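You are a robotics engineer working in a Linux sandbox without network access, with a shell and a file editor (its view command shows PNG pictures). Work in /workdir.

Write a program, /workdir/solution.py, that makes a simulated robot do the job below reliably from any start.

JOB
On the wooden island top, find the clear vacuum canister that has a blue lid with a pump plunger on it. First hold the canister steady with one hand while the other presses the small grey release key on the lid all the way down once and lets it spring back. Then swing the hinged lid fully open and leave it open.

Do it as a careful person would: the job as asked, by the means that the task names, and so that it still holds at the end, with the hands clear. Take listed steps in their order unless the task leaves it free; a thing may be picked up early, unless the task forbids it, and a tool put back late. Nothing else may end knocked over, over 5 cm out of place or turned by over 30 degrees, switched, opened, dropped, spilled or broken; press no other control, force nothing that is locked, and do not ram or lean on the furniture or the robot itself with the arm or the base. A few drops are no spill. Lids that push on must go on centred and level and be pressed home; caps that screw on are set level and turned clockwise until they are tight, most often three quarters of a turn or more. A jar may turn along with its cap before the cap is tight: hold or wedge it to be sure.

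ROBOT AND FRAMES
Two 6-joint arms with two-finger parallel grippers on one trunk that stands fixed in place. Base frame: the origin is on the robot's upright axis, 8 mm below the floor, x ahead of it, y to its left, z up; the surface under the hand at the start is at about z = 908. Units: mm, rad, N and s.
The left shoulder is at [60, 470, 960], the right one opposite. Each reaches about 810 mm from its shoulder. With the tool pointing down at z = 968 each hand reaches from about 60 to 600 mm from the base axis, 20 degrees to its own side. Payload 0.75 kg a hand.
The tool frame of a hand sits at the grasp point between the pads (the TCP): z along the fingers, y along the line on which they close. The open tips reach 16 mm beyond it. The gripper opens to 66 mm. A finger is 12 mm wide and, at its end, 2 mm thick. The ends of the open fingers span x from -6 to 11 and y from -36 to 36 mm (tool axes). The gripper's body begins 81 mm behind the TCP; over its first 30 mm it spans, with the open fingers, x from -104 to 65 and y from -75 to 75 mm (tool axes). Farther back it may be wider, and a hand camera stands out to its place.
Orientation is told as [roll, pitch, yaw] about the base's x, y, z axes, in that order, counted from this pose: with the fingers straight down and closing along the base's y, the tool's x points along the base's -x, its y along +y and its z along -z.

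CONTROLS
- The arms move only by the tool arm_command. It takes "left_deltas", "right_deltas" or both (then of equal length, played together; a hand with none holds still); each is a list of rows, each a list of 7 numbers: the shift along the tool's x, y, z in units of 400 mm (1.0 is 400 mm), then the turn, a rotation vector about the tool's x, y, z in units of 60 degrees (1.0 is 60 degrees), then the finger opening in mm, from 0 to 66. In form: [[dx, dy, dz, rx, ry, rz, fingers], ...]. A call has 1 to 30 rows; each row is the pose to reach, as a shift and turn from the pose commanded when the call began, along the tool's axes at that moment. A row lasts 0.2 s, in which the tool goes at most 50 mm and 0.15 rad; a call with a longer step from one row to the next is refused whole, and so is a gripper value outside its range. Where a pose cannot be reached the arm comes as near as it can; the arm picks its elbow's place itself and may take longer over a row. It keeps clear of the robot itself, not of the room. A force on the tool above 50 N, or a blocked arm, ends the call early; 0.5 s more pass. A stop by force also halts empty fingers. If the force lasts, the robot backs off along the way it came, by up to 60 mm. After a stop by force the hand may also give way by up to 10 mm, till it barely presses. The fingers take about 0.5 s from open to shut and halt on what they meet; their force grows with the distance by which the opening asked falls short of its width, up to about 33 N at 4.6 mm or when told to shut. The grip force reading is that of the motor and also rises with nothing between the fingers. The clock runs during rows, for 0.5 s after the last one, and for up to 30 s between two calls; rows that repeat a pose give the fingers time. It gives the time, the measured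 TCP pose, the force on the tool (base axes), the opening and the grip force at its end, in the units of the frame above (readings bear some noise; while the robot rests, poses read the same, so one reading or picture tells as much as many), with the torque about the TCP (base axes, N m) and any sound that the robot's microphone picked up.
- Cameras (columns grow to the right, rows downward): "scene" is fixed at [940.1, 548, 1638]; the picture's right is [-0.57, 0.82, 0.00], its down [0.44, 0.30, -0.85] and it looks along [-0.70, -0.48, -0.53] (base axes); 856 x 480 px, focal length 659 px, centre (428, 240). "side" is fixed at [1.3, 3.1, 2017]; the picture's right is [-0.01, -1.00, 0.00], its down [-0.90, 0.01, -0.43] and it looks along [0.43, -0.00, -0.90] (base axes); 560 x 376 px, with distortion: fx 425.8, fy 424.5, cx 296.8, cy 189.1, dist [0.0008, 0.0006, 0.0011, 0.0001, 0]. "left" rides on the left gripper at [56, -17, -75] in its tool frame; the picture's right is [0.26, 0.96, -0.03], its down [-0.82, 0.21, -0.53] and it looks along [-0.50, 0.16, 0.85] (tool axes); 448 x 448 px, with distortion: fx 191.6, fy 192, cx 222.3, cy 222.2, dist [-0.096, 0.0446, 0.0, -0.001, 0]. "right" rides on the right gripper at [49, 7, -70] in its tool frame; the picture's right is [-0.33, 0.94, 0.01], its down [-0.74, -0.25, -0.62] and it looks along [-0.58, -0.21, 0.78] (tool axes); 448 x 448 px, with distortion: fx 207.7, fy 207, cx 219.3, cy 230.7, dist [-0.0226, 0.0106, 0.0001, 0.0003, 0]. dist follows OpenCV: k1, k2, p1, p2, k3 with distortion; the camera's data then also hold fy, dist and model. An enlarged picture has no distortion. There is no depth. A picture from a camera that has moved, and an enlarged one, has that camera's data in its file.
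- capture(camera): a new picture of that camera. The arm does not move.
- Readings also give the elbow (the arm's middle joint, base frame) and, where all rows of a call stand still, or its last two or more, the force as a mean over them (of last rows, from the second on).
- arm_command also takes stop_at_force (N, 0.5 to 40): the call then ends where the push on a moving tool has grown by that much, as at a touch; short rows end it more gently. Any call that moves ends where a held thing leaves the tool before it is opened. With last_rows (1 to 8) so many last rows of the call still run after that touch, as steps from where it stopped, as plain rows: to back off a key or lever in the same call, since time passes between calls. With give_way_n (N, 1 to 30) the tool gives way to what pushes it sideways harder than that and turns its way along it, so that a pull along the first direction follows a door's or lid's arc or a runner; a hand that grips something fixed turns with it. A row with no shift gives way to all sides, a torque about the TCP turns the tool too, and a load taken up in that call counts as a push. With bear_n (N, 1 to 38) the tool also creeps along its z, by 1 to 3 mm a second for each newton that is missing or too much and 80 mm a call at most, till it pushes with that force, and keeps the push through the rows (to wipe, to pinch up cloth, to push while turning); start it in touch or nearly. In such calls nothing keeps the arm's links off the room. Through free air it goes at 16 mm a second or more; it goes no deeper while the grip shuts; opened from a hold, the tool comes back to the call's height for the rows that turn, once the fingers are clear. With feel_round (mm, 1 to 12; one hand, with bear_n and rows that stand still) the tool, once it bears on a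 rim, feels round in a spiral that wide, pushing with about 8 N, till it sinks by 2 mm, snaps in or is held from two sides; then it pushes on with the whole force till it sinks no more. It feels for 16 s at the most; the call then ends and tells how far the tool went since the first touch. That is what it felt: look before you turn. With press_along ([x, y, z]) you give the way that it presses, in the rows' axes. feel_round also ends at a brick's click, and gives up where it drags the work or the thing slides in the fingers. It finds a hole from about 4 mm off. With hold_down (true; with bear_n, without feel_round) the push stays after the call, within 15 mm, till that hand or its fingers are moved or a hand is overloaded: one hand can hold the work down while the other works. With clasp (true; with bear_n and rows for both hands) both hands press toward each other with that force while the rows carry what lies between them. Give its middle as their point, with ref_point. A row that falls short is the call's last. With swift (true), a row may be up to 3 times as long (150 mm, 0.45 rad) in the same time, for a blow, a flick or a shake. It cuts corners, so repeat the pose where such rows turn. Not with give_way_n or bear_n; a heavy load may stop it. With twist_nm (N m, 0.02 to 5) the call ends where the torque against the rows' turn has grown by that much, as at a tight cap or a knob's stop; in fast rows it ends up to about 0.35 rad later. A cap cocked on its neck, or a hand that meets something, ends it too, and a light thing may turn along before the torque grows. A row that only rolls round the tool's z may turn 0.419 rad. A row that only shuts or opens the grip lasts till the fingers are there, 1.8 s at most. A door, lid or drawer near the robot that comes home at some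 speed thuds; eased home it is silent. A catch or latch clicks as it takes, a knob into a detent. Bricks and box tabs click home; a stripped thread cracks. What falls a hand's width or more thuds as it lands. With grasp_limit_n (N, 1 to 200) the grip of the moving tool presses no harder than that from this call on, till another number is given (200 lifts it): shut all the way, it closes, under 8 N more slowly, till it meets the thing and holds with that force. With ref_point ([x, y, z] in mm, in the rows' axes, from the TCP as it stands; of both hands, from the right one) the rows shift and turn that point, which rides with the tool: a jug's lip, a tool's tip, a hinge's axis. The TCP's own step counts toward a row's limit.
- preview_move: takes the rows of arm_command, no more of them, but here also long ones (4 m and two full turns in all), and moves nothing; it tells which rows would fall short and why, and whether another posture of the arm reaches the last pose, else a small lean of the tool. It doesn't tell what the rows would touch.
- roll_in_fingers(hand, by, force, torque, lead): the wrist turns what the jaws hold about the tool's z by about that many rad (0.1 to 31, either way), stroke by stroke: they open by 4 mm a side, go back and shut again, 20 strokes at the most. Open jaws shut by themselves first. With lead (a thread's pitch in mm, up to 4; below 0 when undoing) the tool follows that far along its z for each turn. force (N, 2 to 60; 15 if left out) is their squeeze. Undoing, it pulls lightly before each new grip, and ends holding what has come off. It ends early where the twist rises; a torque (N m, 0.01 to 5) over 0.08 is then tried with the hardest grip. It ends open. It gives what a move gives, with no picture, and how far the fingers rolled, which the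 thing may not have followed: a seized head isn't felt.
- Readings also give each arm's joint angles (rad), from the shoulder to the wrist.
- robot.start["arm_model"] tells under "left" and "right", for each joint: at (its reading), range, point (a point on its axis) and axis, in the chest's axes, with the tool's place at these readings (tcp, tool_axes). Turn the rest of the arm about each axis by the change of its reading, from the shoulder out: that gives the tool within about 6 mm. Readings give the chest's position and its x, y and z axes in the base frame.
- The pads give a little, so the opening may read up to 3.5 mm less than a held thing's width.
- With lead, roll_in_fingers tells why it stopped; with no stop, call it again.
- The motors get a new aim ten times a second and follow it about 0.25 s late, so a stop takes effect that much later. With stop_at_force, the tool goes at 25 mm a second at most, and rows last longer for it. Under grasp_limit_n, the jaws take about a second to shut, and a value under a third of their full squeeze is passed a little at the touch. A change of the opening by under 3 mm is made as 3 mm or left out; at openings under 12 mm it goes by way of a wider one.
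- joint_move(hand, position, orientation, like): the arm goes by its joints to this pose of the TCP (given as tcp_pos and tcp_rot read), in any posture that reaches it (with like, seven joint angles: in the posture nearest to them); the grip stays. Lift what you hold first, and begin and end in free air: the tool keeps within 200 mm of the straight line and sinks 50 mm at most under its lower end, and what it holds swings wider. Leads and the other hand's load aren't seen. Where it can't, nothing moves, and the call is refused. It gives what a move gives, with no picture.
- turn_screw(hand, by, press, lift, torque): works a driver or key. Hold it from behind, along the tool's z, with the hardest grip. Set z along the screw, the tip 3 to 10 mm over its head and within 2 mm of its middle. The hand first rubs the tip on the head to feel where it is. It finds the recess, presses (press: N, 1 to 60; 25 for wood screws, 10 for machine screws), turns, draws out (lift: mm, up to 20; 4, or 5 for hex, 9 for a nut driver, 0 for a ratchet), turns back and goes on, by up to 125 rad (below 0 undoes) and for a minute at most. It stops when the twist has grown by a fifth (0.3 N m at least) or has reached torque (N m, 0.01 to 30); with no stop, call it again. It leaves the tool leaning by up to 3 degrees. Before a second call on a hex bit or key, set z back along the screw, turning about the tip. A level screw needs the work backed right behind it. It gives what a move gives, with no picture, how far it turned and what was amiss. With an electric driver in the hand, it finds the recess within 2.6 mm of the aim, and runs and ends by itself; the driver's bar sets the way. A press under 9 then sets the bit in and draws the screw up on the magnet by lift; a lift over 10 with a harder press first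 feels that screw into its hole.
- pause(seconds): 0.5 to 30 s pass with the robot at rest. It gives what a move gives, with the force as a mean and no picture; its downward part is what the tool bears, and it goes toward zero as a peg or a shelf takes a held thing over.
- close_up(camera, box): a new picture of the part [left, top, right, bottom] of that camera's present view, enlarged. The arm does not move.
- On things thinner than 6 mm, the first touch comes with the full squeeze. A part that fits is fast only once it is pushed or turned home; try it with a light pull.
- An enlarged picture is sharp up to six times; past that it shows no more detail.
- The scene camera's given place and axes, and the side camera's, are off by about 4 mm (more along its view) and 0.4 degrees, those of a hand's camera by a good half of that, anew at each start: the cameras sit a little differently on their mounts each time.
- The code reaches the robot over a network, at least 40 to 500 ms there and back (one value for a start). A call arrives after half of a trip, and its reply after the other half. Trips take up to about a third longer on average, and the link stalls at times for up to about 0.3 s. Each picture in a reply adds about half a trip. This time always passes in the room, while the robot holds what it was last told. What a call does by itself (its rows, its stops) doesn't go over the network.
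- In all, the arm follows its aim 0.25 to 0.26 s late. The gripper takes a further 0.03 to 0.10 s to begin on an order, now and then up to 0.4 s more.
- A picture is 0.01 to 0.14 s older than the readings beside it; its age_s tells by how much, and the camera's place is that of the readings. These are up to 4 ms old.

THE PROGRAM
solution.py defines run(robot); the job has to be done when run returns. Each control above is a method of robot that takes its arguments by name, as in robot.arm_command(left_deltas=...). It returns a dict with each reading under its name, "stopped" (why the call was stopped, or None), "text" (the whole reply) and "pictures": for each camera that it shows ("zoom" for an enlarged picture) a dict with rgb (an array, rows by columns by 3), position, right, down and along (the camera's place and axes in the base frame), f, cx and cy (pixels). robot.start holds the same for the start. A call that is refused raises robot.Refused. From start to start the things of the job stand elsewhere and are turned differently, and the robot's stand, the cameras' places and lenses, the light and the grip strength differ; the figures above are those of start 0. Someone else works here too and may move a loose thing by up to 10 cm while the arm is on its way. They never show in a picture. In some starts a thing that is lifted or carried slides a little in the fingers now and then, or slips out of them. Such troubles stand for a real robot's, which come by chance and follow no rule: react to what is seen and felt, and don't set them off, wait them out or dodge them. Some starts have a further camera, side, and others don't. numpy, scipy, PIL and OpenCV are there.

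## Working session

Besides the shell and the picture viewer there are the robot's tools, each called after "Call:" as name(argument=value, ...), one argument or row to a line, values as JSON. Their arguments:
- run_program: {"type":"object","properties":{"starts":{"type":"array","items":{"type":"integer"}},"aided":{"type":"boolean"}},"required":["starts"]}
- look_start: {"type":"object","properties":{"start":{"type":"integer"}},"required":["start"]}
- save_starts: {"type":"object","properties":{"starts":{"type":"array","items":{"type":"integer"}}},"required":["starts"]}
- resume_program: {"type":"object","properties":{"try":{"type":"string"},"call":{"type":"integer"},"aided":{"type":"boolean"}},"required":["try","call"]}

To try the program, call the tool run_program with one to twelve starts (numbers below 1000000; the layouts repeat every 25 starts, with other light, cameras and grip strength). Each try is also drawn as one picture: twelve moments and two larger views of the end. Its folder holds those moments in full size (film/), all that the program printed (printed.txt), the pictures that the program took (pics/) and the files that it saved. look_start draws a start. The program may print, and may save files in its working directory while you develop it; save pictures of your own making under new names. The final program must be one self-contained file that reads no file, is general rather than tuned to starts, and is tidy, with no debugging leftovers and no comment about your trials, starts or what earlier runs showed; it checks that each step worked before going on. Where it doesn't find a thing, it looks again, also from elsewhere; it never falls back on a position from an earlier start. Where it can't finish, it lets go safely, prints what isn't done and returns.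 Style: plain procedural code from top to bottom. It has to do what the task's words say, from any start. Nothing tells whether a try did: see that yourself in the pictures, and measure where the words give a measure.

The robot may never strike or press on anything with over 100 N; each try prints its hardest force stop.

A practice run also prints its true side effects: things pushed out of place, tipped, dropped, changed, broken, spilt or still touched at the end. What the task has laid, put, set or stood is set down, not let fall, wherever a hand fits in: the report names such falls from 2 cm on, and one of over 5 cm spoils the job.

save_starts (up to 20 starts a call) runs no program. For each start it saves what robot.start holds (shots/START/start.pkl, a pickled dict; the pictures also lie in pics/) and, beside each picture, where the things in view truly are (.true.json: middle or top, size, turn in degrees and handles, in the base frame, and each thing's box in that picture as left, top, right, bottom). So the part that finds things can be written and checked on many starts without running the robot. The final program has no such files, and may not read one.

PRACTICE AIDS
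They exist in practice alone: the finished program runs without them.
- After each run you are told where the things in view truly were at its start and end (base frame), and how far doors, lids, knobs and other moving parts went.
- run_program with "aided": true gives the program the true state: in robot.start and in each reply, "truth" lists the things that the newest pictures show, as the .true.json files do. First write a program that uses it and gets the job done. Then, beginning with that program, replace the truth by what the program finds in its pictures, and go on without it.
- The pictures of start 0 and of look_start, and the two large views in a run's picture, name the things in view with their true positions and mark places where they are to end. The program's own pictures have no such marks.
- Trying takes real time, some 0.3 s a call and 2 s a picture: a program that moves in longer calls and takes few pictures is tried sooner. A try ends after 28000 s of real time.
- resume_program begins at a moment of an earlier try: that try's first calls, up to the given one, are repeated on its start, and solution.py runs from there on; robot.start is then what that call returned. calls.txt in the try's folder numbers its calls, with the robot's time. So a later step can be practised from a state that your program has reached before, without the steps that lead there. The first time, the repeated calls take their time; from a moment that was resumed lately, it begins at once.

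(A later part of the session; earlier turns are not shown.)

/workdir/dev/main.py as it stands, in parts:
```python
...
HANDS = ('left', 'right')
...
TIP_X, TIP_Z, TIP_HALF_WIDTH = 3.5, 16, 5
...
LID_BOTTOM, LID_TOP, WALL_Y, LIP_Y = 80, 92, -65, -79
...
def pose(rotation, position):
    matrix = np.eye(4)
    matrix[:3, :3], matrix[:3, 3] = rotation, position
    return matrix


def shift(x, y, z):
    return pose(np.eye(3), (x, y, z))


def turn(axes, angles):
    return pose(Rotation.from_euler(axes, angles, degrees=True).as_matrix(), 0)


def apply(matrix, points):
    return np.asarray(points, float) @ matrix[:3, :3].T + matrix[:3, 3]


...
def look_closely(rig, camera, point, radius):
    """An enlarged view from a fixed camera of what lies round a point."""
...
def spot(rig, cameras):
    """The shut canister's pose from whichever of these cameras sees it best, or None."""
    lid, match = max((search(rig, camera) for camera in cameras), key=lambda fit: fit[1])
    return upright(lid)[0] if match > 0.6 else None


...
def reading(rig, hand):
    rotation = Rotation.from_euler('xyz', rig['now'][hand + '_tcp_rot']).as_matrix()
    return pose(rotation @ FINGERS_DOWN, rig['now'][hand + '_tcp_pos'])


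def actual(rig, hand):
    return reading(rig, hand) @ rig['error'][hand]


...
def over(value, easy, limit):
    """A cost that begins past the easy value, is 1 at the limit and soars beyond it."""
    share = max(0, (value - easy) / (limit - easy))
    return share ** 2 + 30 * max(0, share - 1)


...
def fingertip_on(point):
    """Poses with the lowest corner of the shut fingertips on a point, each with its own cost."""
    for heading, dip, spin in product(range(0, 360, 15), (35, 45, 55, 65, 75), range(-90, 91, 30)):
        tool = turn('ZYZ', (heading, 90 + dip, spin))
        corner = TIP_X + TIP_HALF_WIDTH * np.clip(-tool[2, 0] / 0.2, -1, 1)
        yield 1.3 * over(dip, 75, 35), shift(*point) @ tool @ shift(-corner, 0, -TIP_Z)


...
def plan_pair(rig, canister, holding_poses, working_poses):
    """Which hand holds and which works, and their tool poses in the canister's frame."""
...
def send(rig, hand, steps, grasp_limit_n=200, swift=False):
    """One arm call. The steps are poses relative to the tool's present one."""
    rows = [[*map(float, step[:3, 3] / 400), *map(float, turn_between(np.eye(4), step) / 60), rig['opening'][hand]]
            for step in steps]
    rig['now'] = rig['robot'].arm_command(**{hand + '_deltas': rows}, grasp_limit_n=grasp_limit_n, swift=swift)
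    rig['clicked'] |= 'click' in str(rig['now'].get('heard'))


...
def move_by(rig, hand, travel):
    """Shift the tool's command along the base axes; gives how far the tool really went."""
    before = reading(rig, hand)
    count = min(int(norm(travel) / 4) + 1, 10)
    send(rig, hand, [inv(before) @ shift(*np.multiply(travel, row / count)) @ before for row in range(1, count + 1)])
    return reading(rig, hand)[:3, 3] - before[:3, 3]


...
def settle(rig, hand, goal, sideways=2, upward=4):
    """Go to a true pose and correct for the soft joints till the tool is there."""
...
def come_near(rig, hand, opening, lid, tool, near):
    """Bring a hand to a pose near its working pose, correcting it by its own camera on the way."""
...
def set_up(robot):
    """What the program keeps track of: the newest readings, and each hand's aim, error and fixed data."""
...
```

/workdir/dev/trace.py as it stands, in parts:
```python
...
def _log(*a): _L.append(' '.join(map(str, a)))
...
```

```bash
cd /workdir && for s in 7 8; do grep -E "bear_d|rise<unl|stopped|touch_" runs/016_start$s/trace.txt | grep -v result | sed -E 's/move_b<//; s/<unlatc//; s/key -0.0//; s/\] \[[^]]*\] F/] F/' | awk '/touch_/{t=$0;next} t{print t;t=""} /bear_d/{b=$0;next} b{print b;b=""} {print}' | head -19 | cut -c1-330; echo; done; grep stopped runs/016_start13/trace.txt | head -1| cut -c150-400
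```

```text
21.5 r touch_ 1 [44.1 50.1 96.5] F [ 2  5 13] op 0.0 21.1  lid -0.0 [470.0, -106.0, 935.0] 154.0 0 
36.6 r bear_d 2 [43.2 42.6 96.1] F [ 4  6 41] op 0.0 22.1  lid -0.0 [470.0, -106.0, 935.0] 154.0 0 
52.7 l rise 2 [ 45.1 -69.2  63.1] F [-14  11  -2] op 66.0 0.0  lid -0.0 [470.0, -106.0, 935.0] 154.0 0 
53.9 l rise 2 [ 44.1 -69.   65.5] F [-11  10  -3] op 66.0 0.0  lid -0.0 [470.0, -106.0, 935.0] 154.0 0 
55.0 l rise 2 [ 43.7 -69.2  66.9] F [-11   9  -4] op 66.0 0.1  lid -0.0 [470.0, -106.0, 935.0] 154.0 0 
56.2 l rise 2 [ 44.  -69.4  66.6] F [-6  6 -5] op 66.0 0.0  lid -0.0 [470.0, -106.0, 935.0] 154.0 0 
57.3 l rise 2 [ 44.  -69.4  67.3] F [-3  3 -7] op 66.0 0.0  lid -0.0 [470.0, -106.0, 935.0] 154.0 0 
58.5 l rise 2 [ 44.  -69.4  67.8] F [-3  4 -8] op 66.0 0.0  lid -0.0 [470.0, -106.0, 935.0] 154.0 0 
59.6 l rise 2 [ 43.2 -69.4  70.7] F [ -1   1 -10] op 66.0 0.0  lid -0.0 [470.0, -106.0, 935.0] 154.0 0 
60.8 l rise 2 [ 43.1 -69.7  73.9] F [  1  -2 -10] op 66.0 0.0  lid -0.0 [470.0, -106.0, 935.0] 154.0 0 
62.0 l rise 2 [ 43.4 -69.5  73.9] F [ -4   2 -13] op 66.0 0.0  lid -0.0 [470.0, -106.0, 935.0] 154.0 0 
63.1 l rise 2 [ 43.8 -69.5  73.8] F [ -1  -1 -15] op 66.0 0.0  lid -0.0 [470.0, -106.0, 935.0] 154.0 0 
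64.3 l rise 2 [ 44.7 -69.7  74.1] F [ -5   1 -17] op 66.0 0.4  lid 0.1 [470.0, -106.0, 935.0] 154.0 0 
65.5 l rise 2 [ 45.  -69.5  74.4] F [ -3   1 -19] op 66.0 0.0  lid 0.3 [469.0, -106.0, 935.0] 154.0 0 
66.7 l rise 2 [ 44.8 -69.2  75.7] F [  1  -1 -20] op 66.0 0.1  lid 0.8 [469.0, -106.0, 935.0] 154.0 0 
67.8 l rise 2 [ 44.8 -69.3  76.4] F [  3  -4 -20] op 66.0 0.1  lid 1.2 [469.0, -106.0, 935.0] 154.0 0 
69.0 l rise 2 [ 45.1 -69.1  79.8] F [  2  -2 -21] op 66.0 0.5  lid 2.5 [469.0, -106.0, 935.0] 154.0 0 
70.1 l rise 2 [ 45.2 -69.1  80.9] F [  4  -5 -22] op 66.0 0.5  lid 2.9 [469.0, -106.0, 935.0] 154.0 0 
71.3 l rise 2 [ 45.4 -69.   82. ] F [  7  -6 -23] op 66.0 0.2  lid 3.3 [469.0, -106.0, 935.0] 154.0 0 

22.9 r touch_ 1 [45.2 49.4 97.2] F [ 2  3 11] op 0.0 18.0  lid -0.0 [474.0, -54.0, 933.0] 171.0 0 
38.5 r bear_d 2 [41.7 41.6 96.9] F [ 4  5 39] op 0.0 17.7  lid -0.0 [474.0, -54.0, 933.0] 171.0 0 
54.0 l rise 2 [ 43.4 -67.8  65.7] F [-9  8 -1] op 65.9 0.1  lid -0.0 [474.0, -54.0, 933.0] 171.0 0 
55.2 l rise 2 [ 43.7 -67.9  64.9] F [-7  6 -2] op 65.9 0.1  lid -0.0 [474.0, -54.0, 933.0] 171.0 0 
56.4 l rise 2 [ 41.8 -67.6  67.8] F [-7  5 -4] op 65.9 0.1  lid -0.0 [474.0, -54.0, 933.0] 171.0 0 
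57.6 l rise 2 [ 42.6 -67.9  67. ] F [-4  2 -6] op 65.9 0.1  lid -0.0 [474.0, -54.0, 933.0] 171.0 0 
58.8 l rise 2 [ 42.  -67.7  69.5] F [-2  1 -7] op 65.9 0.1  lid -0.0 [474.0, -54.0, 933.0] 171.0 0 
60.0 l rise 2 [ 42.4 -67.4  71.5] F [ 1 -2 -8] op 65.9 0.1  lid -0.0 [474.0, -54.0, 933.0] 171.0 0 
61.2 l rise 2 [ 43.3 -67.1  75.2] F [-1 -1 -9] op 65.9 0.0  lid -0.0 [474.0, -54.0, 933.0] 171.0 0 
62.4 l rise 2 [ 43.1 -67.4  77.5] F [  0  -1 -10] op 65.9 0.1  lid -0.0 [474.0, -54.0, 933.0] 171.0 0 
63.6 l rise 2 [ 43.3 -67.9  77.8] F [  1  -2 -13] op 65.9 0.0  lid -0.0 [474.0, -54.0, 933.0] 171.0 0 
64.8 l rise 2 [ 43.4 -68.2  78.1] F [  1  -3 -15] op 65.9 0.1  lid -0.0 [474.0, -54.0, 933.0] 171.0 0 
66.0 l rise 2 [ 43.8 -68.6  78.4] F [  1  -2 -19] op 65.9 0.2  lid 0.0 [474.0, -54.0, 933.0] 171.0 0 
67.2 l rise 2 [ 44.1 -69.   78.7] F [  1  -3 -20] op 65.9 0.3  lid 0.0 [474.0, -54.0, 933.0] 171.0 0 
68.4 l rise 2 [ 44.8 -69.4  78.9] F [  1  -3 -21] op 65.9 0.1  lid 0.1 [474.0, -53.0, 933.0] 171.0 0 
69.6 l rise 2 [ 45.3 -68.9  80. ] F [  2  -5 -24] op 65.9 0.5  lid 0.1 [473.0, -53.0, 933.0] 171.0 0 
70.8 l rise 2 [ 45.3 -69.1  80.8] F [  4  -5 -24] op 65.9 0.0  lid 0.1 [473.0, -53.0, 934.0] 171.0 1 
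72.0 l rise 2 [ 45.  -69.1  82.7] F [  4  -6 -26] op 65.9 0.0  lid 0.1 [473.0, -54.0, 934.0] 171.0 1 
73.2 l rise 2 [ 44.3 -69.7  85.3] F [  6  -4 -26] op 65.9 0.2  lid 0.0 [473.0, -54.0, 935.0] 171.0 2 

topped in row 2 (right hand): the arm was blocked (hand on something outside); the commanded pose is now the measured one', 'stops so far': 1, 'stopped in row 2 (right hand)': 'the arm was blocked (hand on something outside); the commanded pose is now
```

```bash
cd /workdir && cat > dev/e9.py <<'E'

PRY_OPENING = 40


def pry_pose(along, slope, side, roll):
    """The tool pose with one fingertip on the front wall and the other, beside it, just under the lip."""
    height = 58 - PRY_OPENING * np.sin(np.radians(roll))
    return (shift(along, WALL_Y, height) @ turn('YZX', (side * roll, side * 5, -90 - slope))
            @ shift(-side * (PRY_OPENING / 2 + 1), 0, 0) @ turn('z', -90) @ shift(-TIP_X - TIP_HALF_WIDTH, 0, -TIP_Z))


def run(robot):
    rig = set_up(robot)
    canister = spot(rig, rig['fixed'])
    plans = []
    for along in (-40, 0, 40):
        braces = [(over(-t[2, 2], 0.5, 0.85) + over(t[1, 2], -0.7, 0), t) for c, t in fingertip_on((along, 78, 68))]
        pries = [(over(slope, 28, 42), pry_pose(along, slope, side, roll)) for slope, side, roll in product((32, 38), (-1, 1), (5, 20))
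                 if abs(along - side * PRY_OPENING) < 60]
        plans.append((*plan_pair(rig, canister, braces, pries), along))
    _, holder, brace, hand, tool, along = min(plans, key=lambda p: p[0])
    side = np.sign(along - apply(tool, (TIP_X, 0, TIP_Z))[0])
    _log('plan', along, side, np.round(tool[:3, :3].T, 2).tolist(), np.round(brace[:3, 2], 2))
    come_near(rig, holder, 0, canister, canister @ brace, canister @ shift(0, 10, 15) @ brace)
    settle(rig, holder, canister @ brace)
    settle(rig, holder, canister @ shift(0, -7, 0) @ brace)
    come_near(rig, hand, PRY_OPENING, canister, canister @ tool, canister @ shift(0, -25, 8) @ tool)
    settle(rig, hand, canister @ shift(0, -10, 0) @ tool, 2, 2)
    settle(rig, hand, canister @ shift(0, -2, 0) @ tool, 2, 2)
    inward = {holder: -canister[:3, 1], hand: canister[:3, 1]}
    gone = {holder: 0, hand: 0}
    for _ in range(50):
        h = min(gone, key=gone.get)
        gone[h] += move_by(rig, h, 4 * inward[h]) @ inward[h] + 1
        push = [-np.dot(rig['now'][h + '_ft_force'], inward[h]) for h in (holder, hand)]
        _log('   push', np.round(push))
        if min(push) > 27 or max(norm(rig['now'][h + '_ft_force']) for h in HANDS) > 40: break
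    for _ in range(9):
        before = reading(rig, hand)
        tips = apply(before, [[8.5, s * PRY_OPENING / 2, 16] for s in (-1, 1)])
        pivot = pose(canister[:3, :3], tips[np.argmax(side * tips @ canister[:3, 0])])
        send(rig, hand, [inv(before) @ pivot @ shift(0, 0, 4 * k) @ turn('y', side * 5 * k) @ inv(pivot) @ before for k in (0.5, 1)])
        _log('   B', np.round(apply(inv(canister) @ actual(rig, holder), (TIP_X, 0, 16)), 1), [np.round(canister[:3, :3].T @ rig['now'][h + '_ft_force']) for h in (holder, hand)], np.round(canister[:3, :3].T @ rig['now'][hand + '_wrist_torque'], 2))
    look_closely(rig, 'scene', apply(canister, (0, 0, 80)), 130)
E
cat dev/main.py dev/e9.py dev/trace.py > solution.py
```

```text
(no output)
```

Call:
run_program(
  starts=[8],
  aided=true,
)

```text
start 8: the program ran to its end; ended at 58 s after 46 calls; force stops 0; side effects: vacuum box is still touched; vacuum box lid is still touched; vacuum box lid was not taken as far as it goes; picture: runs/017_start8/film.png
truly, at the start (base frame, mm): vacuum canister middle [474.0, -54.0, 933.0], turned 171.0 degrees; vacuum release key middle [431.0, -6.0, 988.0], slid to -0.0 (shut 0.0, open 3.0); vacuum canister lid middle [475.0, -48.0, 981.0], turned to -0.0 degrees (shut 0.0, open 100.0); green shaker lid middle [694.0, -409.0, 1084.0], turned -87.0 degrees; green shaker bottle middle [694.0, -409.0, 975.0], turned -87.0 degrees
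truly, at the end (base frame, mm): vacuum canister middle [466.0, -49.0, 933.0], turned 170.0 degrees; vacuum release key middle [424.0, -1.0, 988.0], slid to -0.0 (shut 0.0, open 3.0); vacuum canister lid middle [467.0, -43.0, 981.0], turned to 0.1 degrees (shut 0.0, open 100.0); vacuum pump plunger middle [466.0, -49.0, 1080.0], slid to -0.0 (shut 0.0, open 40.0); island left drawer middle [538.0, -53.0, 750.0], slid to 0.0 (shut 0.0, open 300.0); powder scoop middle [684.0, -271.0, 900.0], turned -81.0 degrees; peach electrolytes pouch middle [838.0, 66.0, 992.0], turned 175.0 degrees; berry collagen pouch middle [841.0, 139.0, 995.0], turned 177.0 degrees; vanilla protein pouch middle [860.0, 3.0, 999.0], turned 175.0 degrees; green shaker bottle middle [694.0, -409.0, 975.0], turned -87.0 degrees; daily greens pouch middle [859.0, -64.0, 997.0], turned 175.0 degrees; whey protein pouch middle [834.0, 207.0, 995.0], turned -179.0 degrees; green shaker lid middle [694.0, -409.0, 1084.0], turned -87.0 degrees; cocoa protein pouch middle [868.0, -138.0, 998.0], turned 175.0 degrees; coffee protein pouch middle [882.0, -202.0, 993.0], turned 175.0 degrees
truly, parts that move: vacuum release key slides from 0 (shut) to 3 (open) mm: -0 at the start, -0 to -0 on the way, -0 at the end; vacuum canister lid turns from 0 (shut) to 100 (open) degrees: -0 at the start, -0 to 0.1 on the way, 0.1 at the end; vacuum pump plunger slides from 0 (shut) to 40 (open) mm: -0 at the start, -0 to -0 on the way, -0 at the end; island left drawer slides from 0 (shut) to 300 (open) mm: 0 at the start, 0 to 0 on the way, 0 at the end
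```

```bash
cd /workdir && d=$(ls -d runs/* | tail -1); grep -E "^plan|plan_pair" $d/trace.txt | cut -c1-140; grep -v -E "come_n|sight|##|^plan" $d/trace.txt | cut -c1-200 | sed -E 's/move_b<*//; s/key -0.0//; s/array//g; s/op [0-9.]+ [0-9.]+//' | awk '/^   /{print p $0; p=""; next} {if(p)print p; p=$0}' | tail -42 | tr -s ' '
```

```text
## plan_pair [11.19, 'right', (array([-37.9,  86. ,  84.1]), 75.0), 'left', (array([-21. , -84.6,  59.3]), 91.4)] [0.82, 0.94]
## plan_pair [3.33, 'right', (array([-1.8, 87.7, 83.2]), 29.8), 'left', (array([-19. , -84.6,  59.3]), 88.6)] [0.82, 0.94]
## plan_pair [2.39, 'right', (array([35.7, 90.2, 80.7]), 3.3), 'left', (array([ 21. , -84.6,  59.3]), 88.6)] [0.82, 0.94]
plan 40 1.0 [[0.02, 0.61, 0.79], [0.99, 0.09, -0.09], [-0.12, 0.79, -0.61]] [-0.21 -0.79 -0.57]
16.5 r follow<settle 2 [34.1 79.1 70. ] F [-9 -8 2] lid -0.0 [474.0, -54.0, 933.0] 171.0 0 
17.5 r follow<settle 1 [36.4 71. 70.7] F [-9 -8 3] lid -0.0 [474.0, -54.0, 933.0] 171.0 0 
30.6 l follow<settle 2 [ 41.9 -80.3 49.2] [ 2.2 -83.8 52.6] F [-15 12 0] lid -0.0 [474.0, -54.0, 933.0] 171.0 0 
31.6 l settle 1 [ 38.5 -77.9 50.6] [ -1. -81.6 54. ] F [-15 11 1] lid -0.0 [474.0, -54.0, 933.0] 171.0 0 
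32.6 l follow<settle 1 [ 37.9 -70.6 50.6] [ -1.7 -74. 54. ] F [-16 11 -1] lid -0.0 [474.0, -54.0, 933.0] 171.0 0 
33.8 r 2 [34.4 68.4 69.9] F [-11 -12 1] lid -0.0 [474.0, -54.0, 933.0] 171.0 0 push [14. 9.]
35.0 l 2 [ 36.4 -70. 49.3] [ -3.2 -73.4 52.7] F [-15 15 1] lid -0.0 [474.0, -53.0, 933.0] 171.0 0 push [13. 12.]
36.2 l 2 [ 34.1 -70.1 48.6] [ -5.5 -73.6 52.2] F [-14 16 0] lid -0.0 [474.0, -53.0, 933.0] 171.0 0 push [12. 14.]
37.4 l 2 [ 31.6 -69.4 48.7] [ -7.9 -73.1 52.3] F [-14 18 0] lid -0.0 [474.0, -54.0, 933.0] 171.0 0 push [13. 15.]
38.6 r 2 [31.4 68.2 68.8] F [-13 -16 1] lid -0.0 [474.0, -54.0, 933.0] 171.0 0 push [17. 16.]
39.8 l 2 [ 29.5 -69.3 47. ] [-10. -73. 50.8] F [-15 22 0] lid -0.0 [474.0, -54.0, 933.0] 171.0 0 push [18. 19.]
41.0 r 2 [27. 67.4 66.7] F [-14 -22 1] lid -0.0 [474.0, -53.0, 933.0] 171.0 0 push [24. 19.]
42.2 l 2 [ 27.5 -69.5 45.5] [-12.1 -73.4 49.4] F [-12 24 0] lid -0.0 [474.0, -53.0, 933.0] 171.0 0 push [21. 22.]
43.4 l 2 [ 24. -69.3 44.9] [-15.5 -73.2 49. ] F [-14 28 1] lid -0.0 [474.0, -53.0, 933.0] 171.0 0 push [22. 25.]
44.6 r 2 [22.3 66.9 66.2] F [-14 -27 2] lid -0.0 [474.0, -53.0, 933.0] 171.0 0 push [29. 26.]
45.8 l 2 [ 21. -69.1 44.1] [-18.2 -73.3 48.4] F [-13 31 1] lid -0.0 [474.0, -53.0, 933.0] 171.0 0 push [27. 28.]
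47.0 r 2 [19.6 66.8 64.4] F [-16 -30 0] lid -0.0 [474.0, -53.0, 933.0] 172.0 0 push [32. 28.]
48.2 l 2 [ 18. -70. 29.7] [-20.9 -74.4 36.3] F [23 4 -1] lid -0.0 [475.0, -52.0, 933.0] 172.0 0 B [18.8 66.2 65.3] [([ 9., 29., 1.]), ([-22., -8., -1.])] [-0.39 -0.16 -0.68]
49.4 l 2 [ 18.9 -70.3 31.1] [-19.4 -74.6 40.9] F [24 4 -2] lid -0.0 [475.0, -52.0, 933.0] 172.0 0 B [18.7 66.1 65.4] [([ 9., 28., 3.]), ([-23., -8., -2.])] [-0.39 -0.16 -0.64]
50.6 l 2 [ 18.9 -70.3 36. ] [-18.2 -75. 49.2] F [24 5 -2] lid -0.0 [475.0, -52.0, 933.0] 172.0 0 B [18.7 66.1 65.4] [([ 8., 30., 2.]), ([-22., -9., -2.])] [-0.32 -0.19 -0.6 ]
51.8 l 2 [ 19. -70.3 39.9] [-16.9 -75. 56.3] F [22 5 -3] lid -0.0 [475.0, -52.0, 933.0] 172.0 0 B [18.7 66.1 65.4] [([ 8., 29., 2.]), ([-21., -8., -3.])] [-0.34 -0.15 -0.61]
53.0 l 2 [ 20.5 -70.5 42.9] [-13.6 -75.4 62.2] F [21 7 -3] lid 0.0 [475.0, -52.0, 933.0] 172.0 0 B [18.7 66.1 65.4] [([ 9., 30., 1.]), ([-20., -10., -3.])] [-0.31 -0.14 -0.61]
54.2 l 2 [ 20.3 -71. 40.2] [-12.3 -76.1 62. ] F [22 3 -8] lid 0.0 [474.0, -52.0, 933.0] 171.0 0 B [18.8 65.9 65.6] [([ 8., 28., 2.]), ([-22., -7., -8.])] [-0.23 -0.23 -0.6 ]
55.4 l 2 [ 20.9 -71.3 37.2] [ -9.6 -76.2 61.2] F [ 24 3 -11] lid 0.1 [472.0, -51.0, 933.0] 171.0 0 B [19.2 65.6 65.5] [([ 8., 28., 2.]), ([-23., -7., -11.])] [-0.27 -0.17 -0.67]
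56.6 l 2 [ 22.8 -71.4 34.3] [ -5.5 -76.2 60.1] F [ 25 3 -15] lid 0.1 [469.0, -50.0, 933.0] 171.0 0 B [19.5 65.2 65.5] [([ 9., 27., 2.]), ([-24., -7., -15.])] [-0.14 -0.11 -0.59]
57.9 l 2 [ 23.9 -71.3 30.5] [ -2.4 -76.1 58.4] F [ 26 -2 -19] lid 0.1 [466.0, -49.0, 933.0] 170.0 0 B [20.7 64.4 65.8] [([ 8., 26., 2.]), ([-26., -2., -19.])] [-0.49 -0.12 0. ]
```

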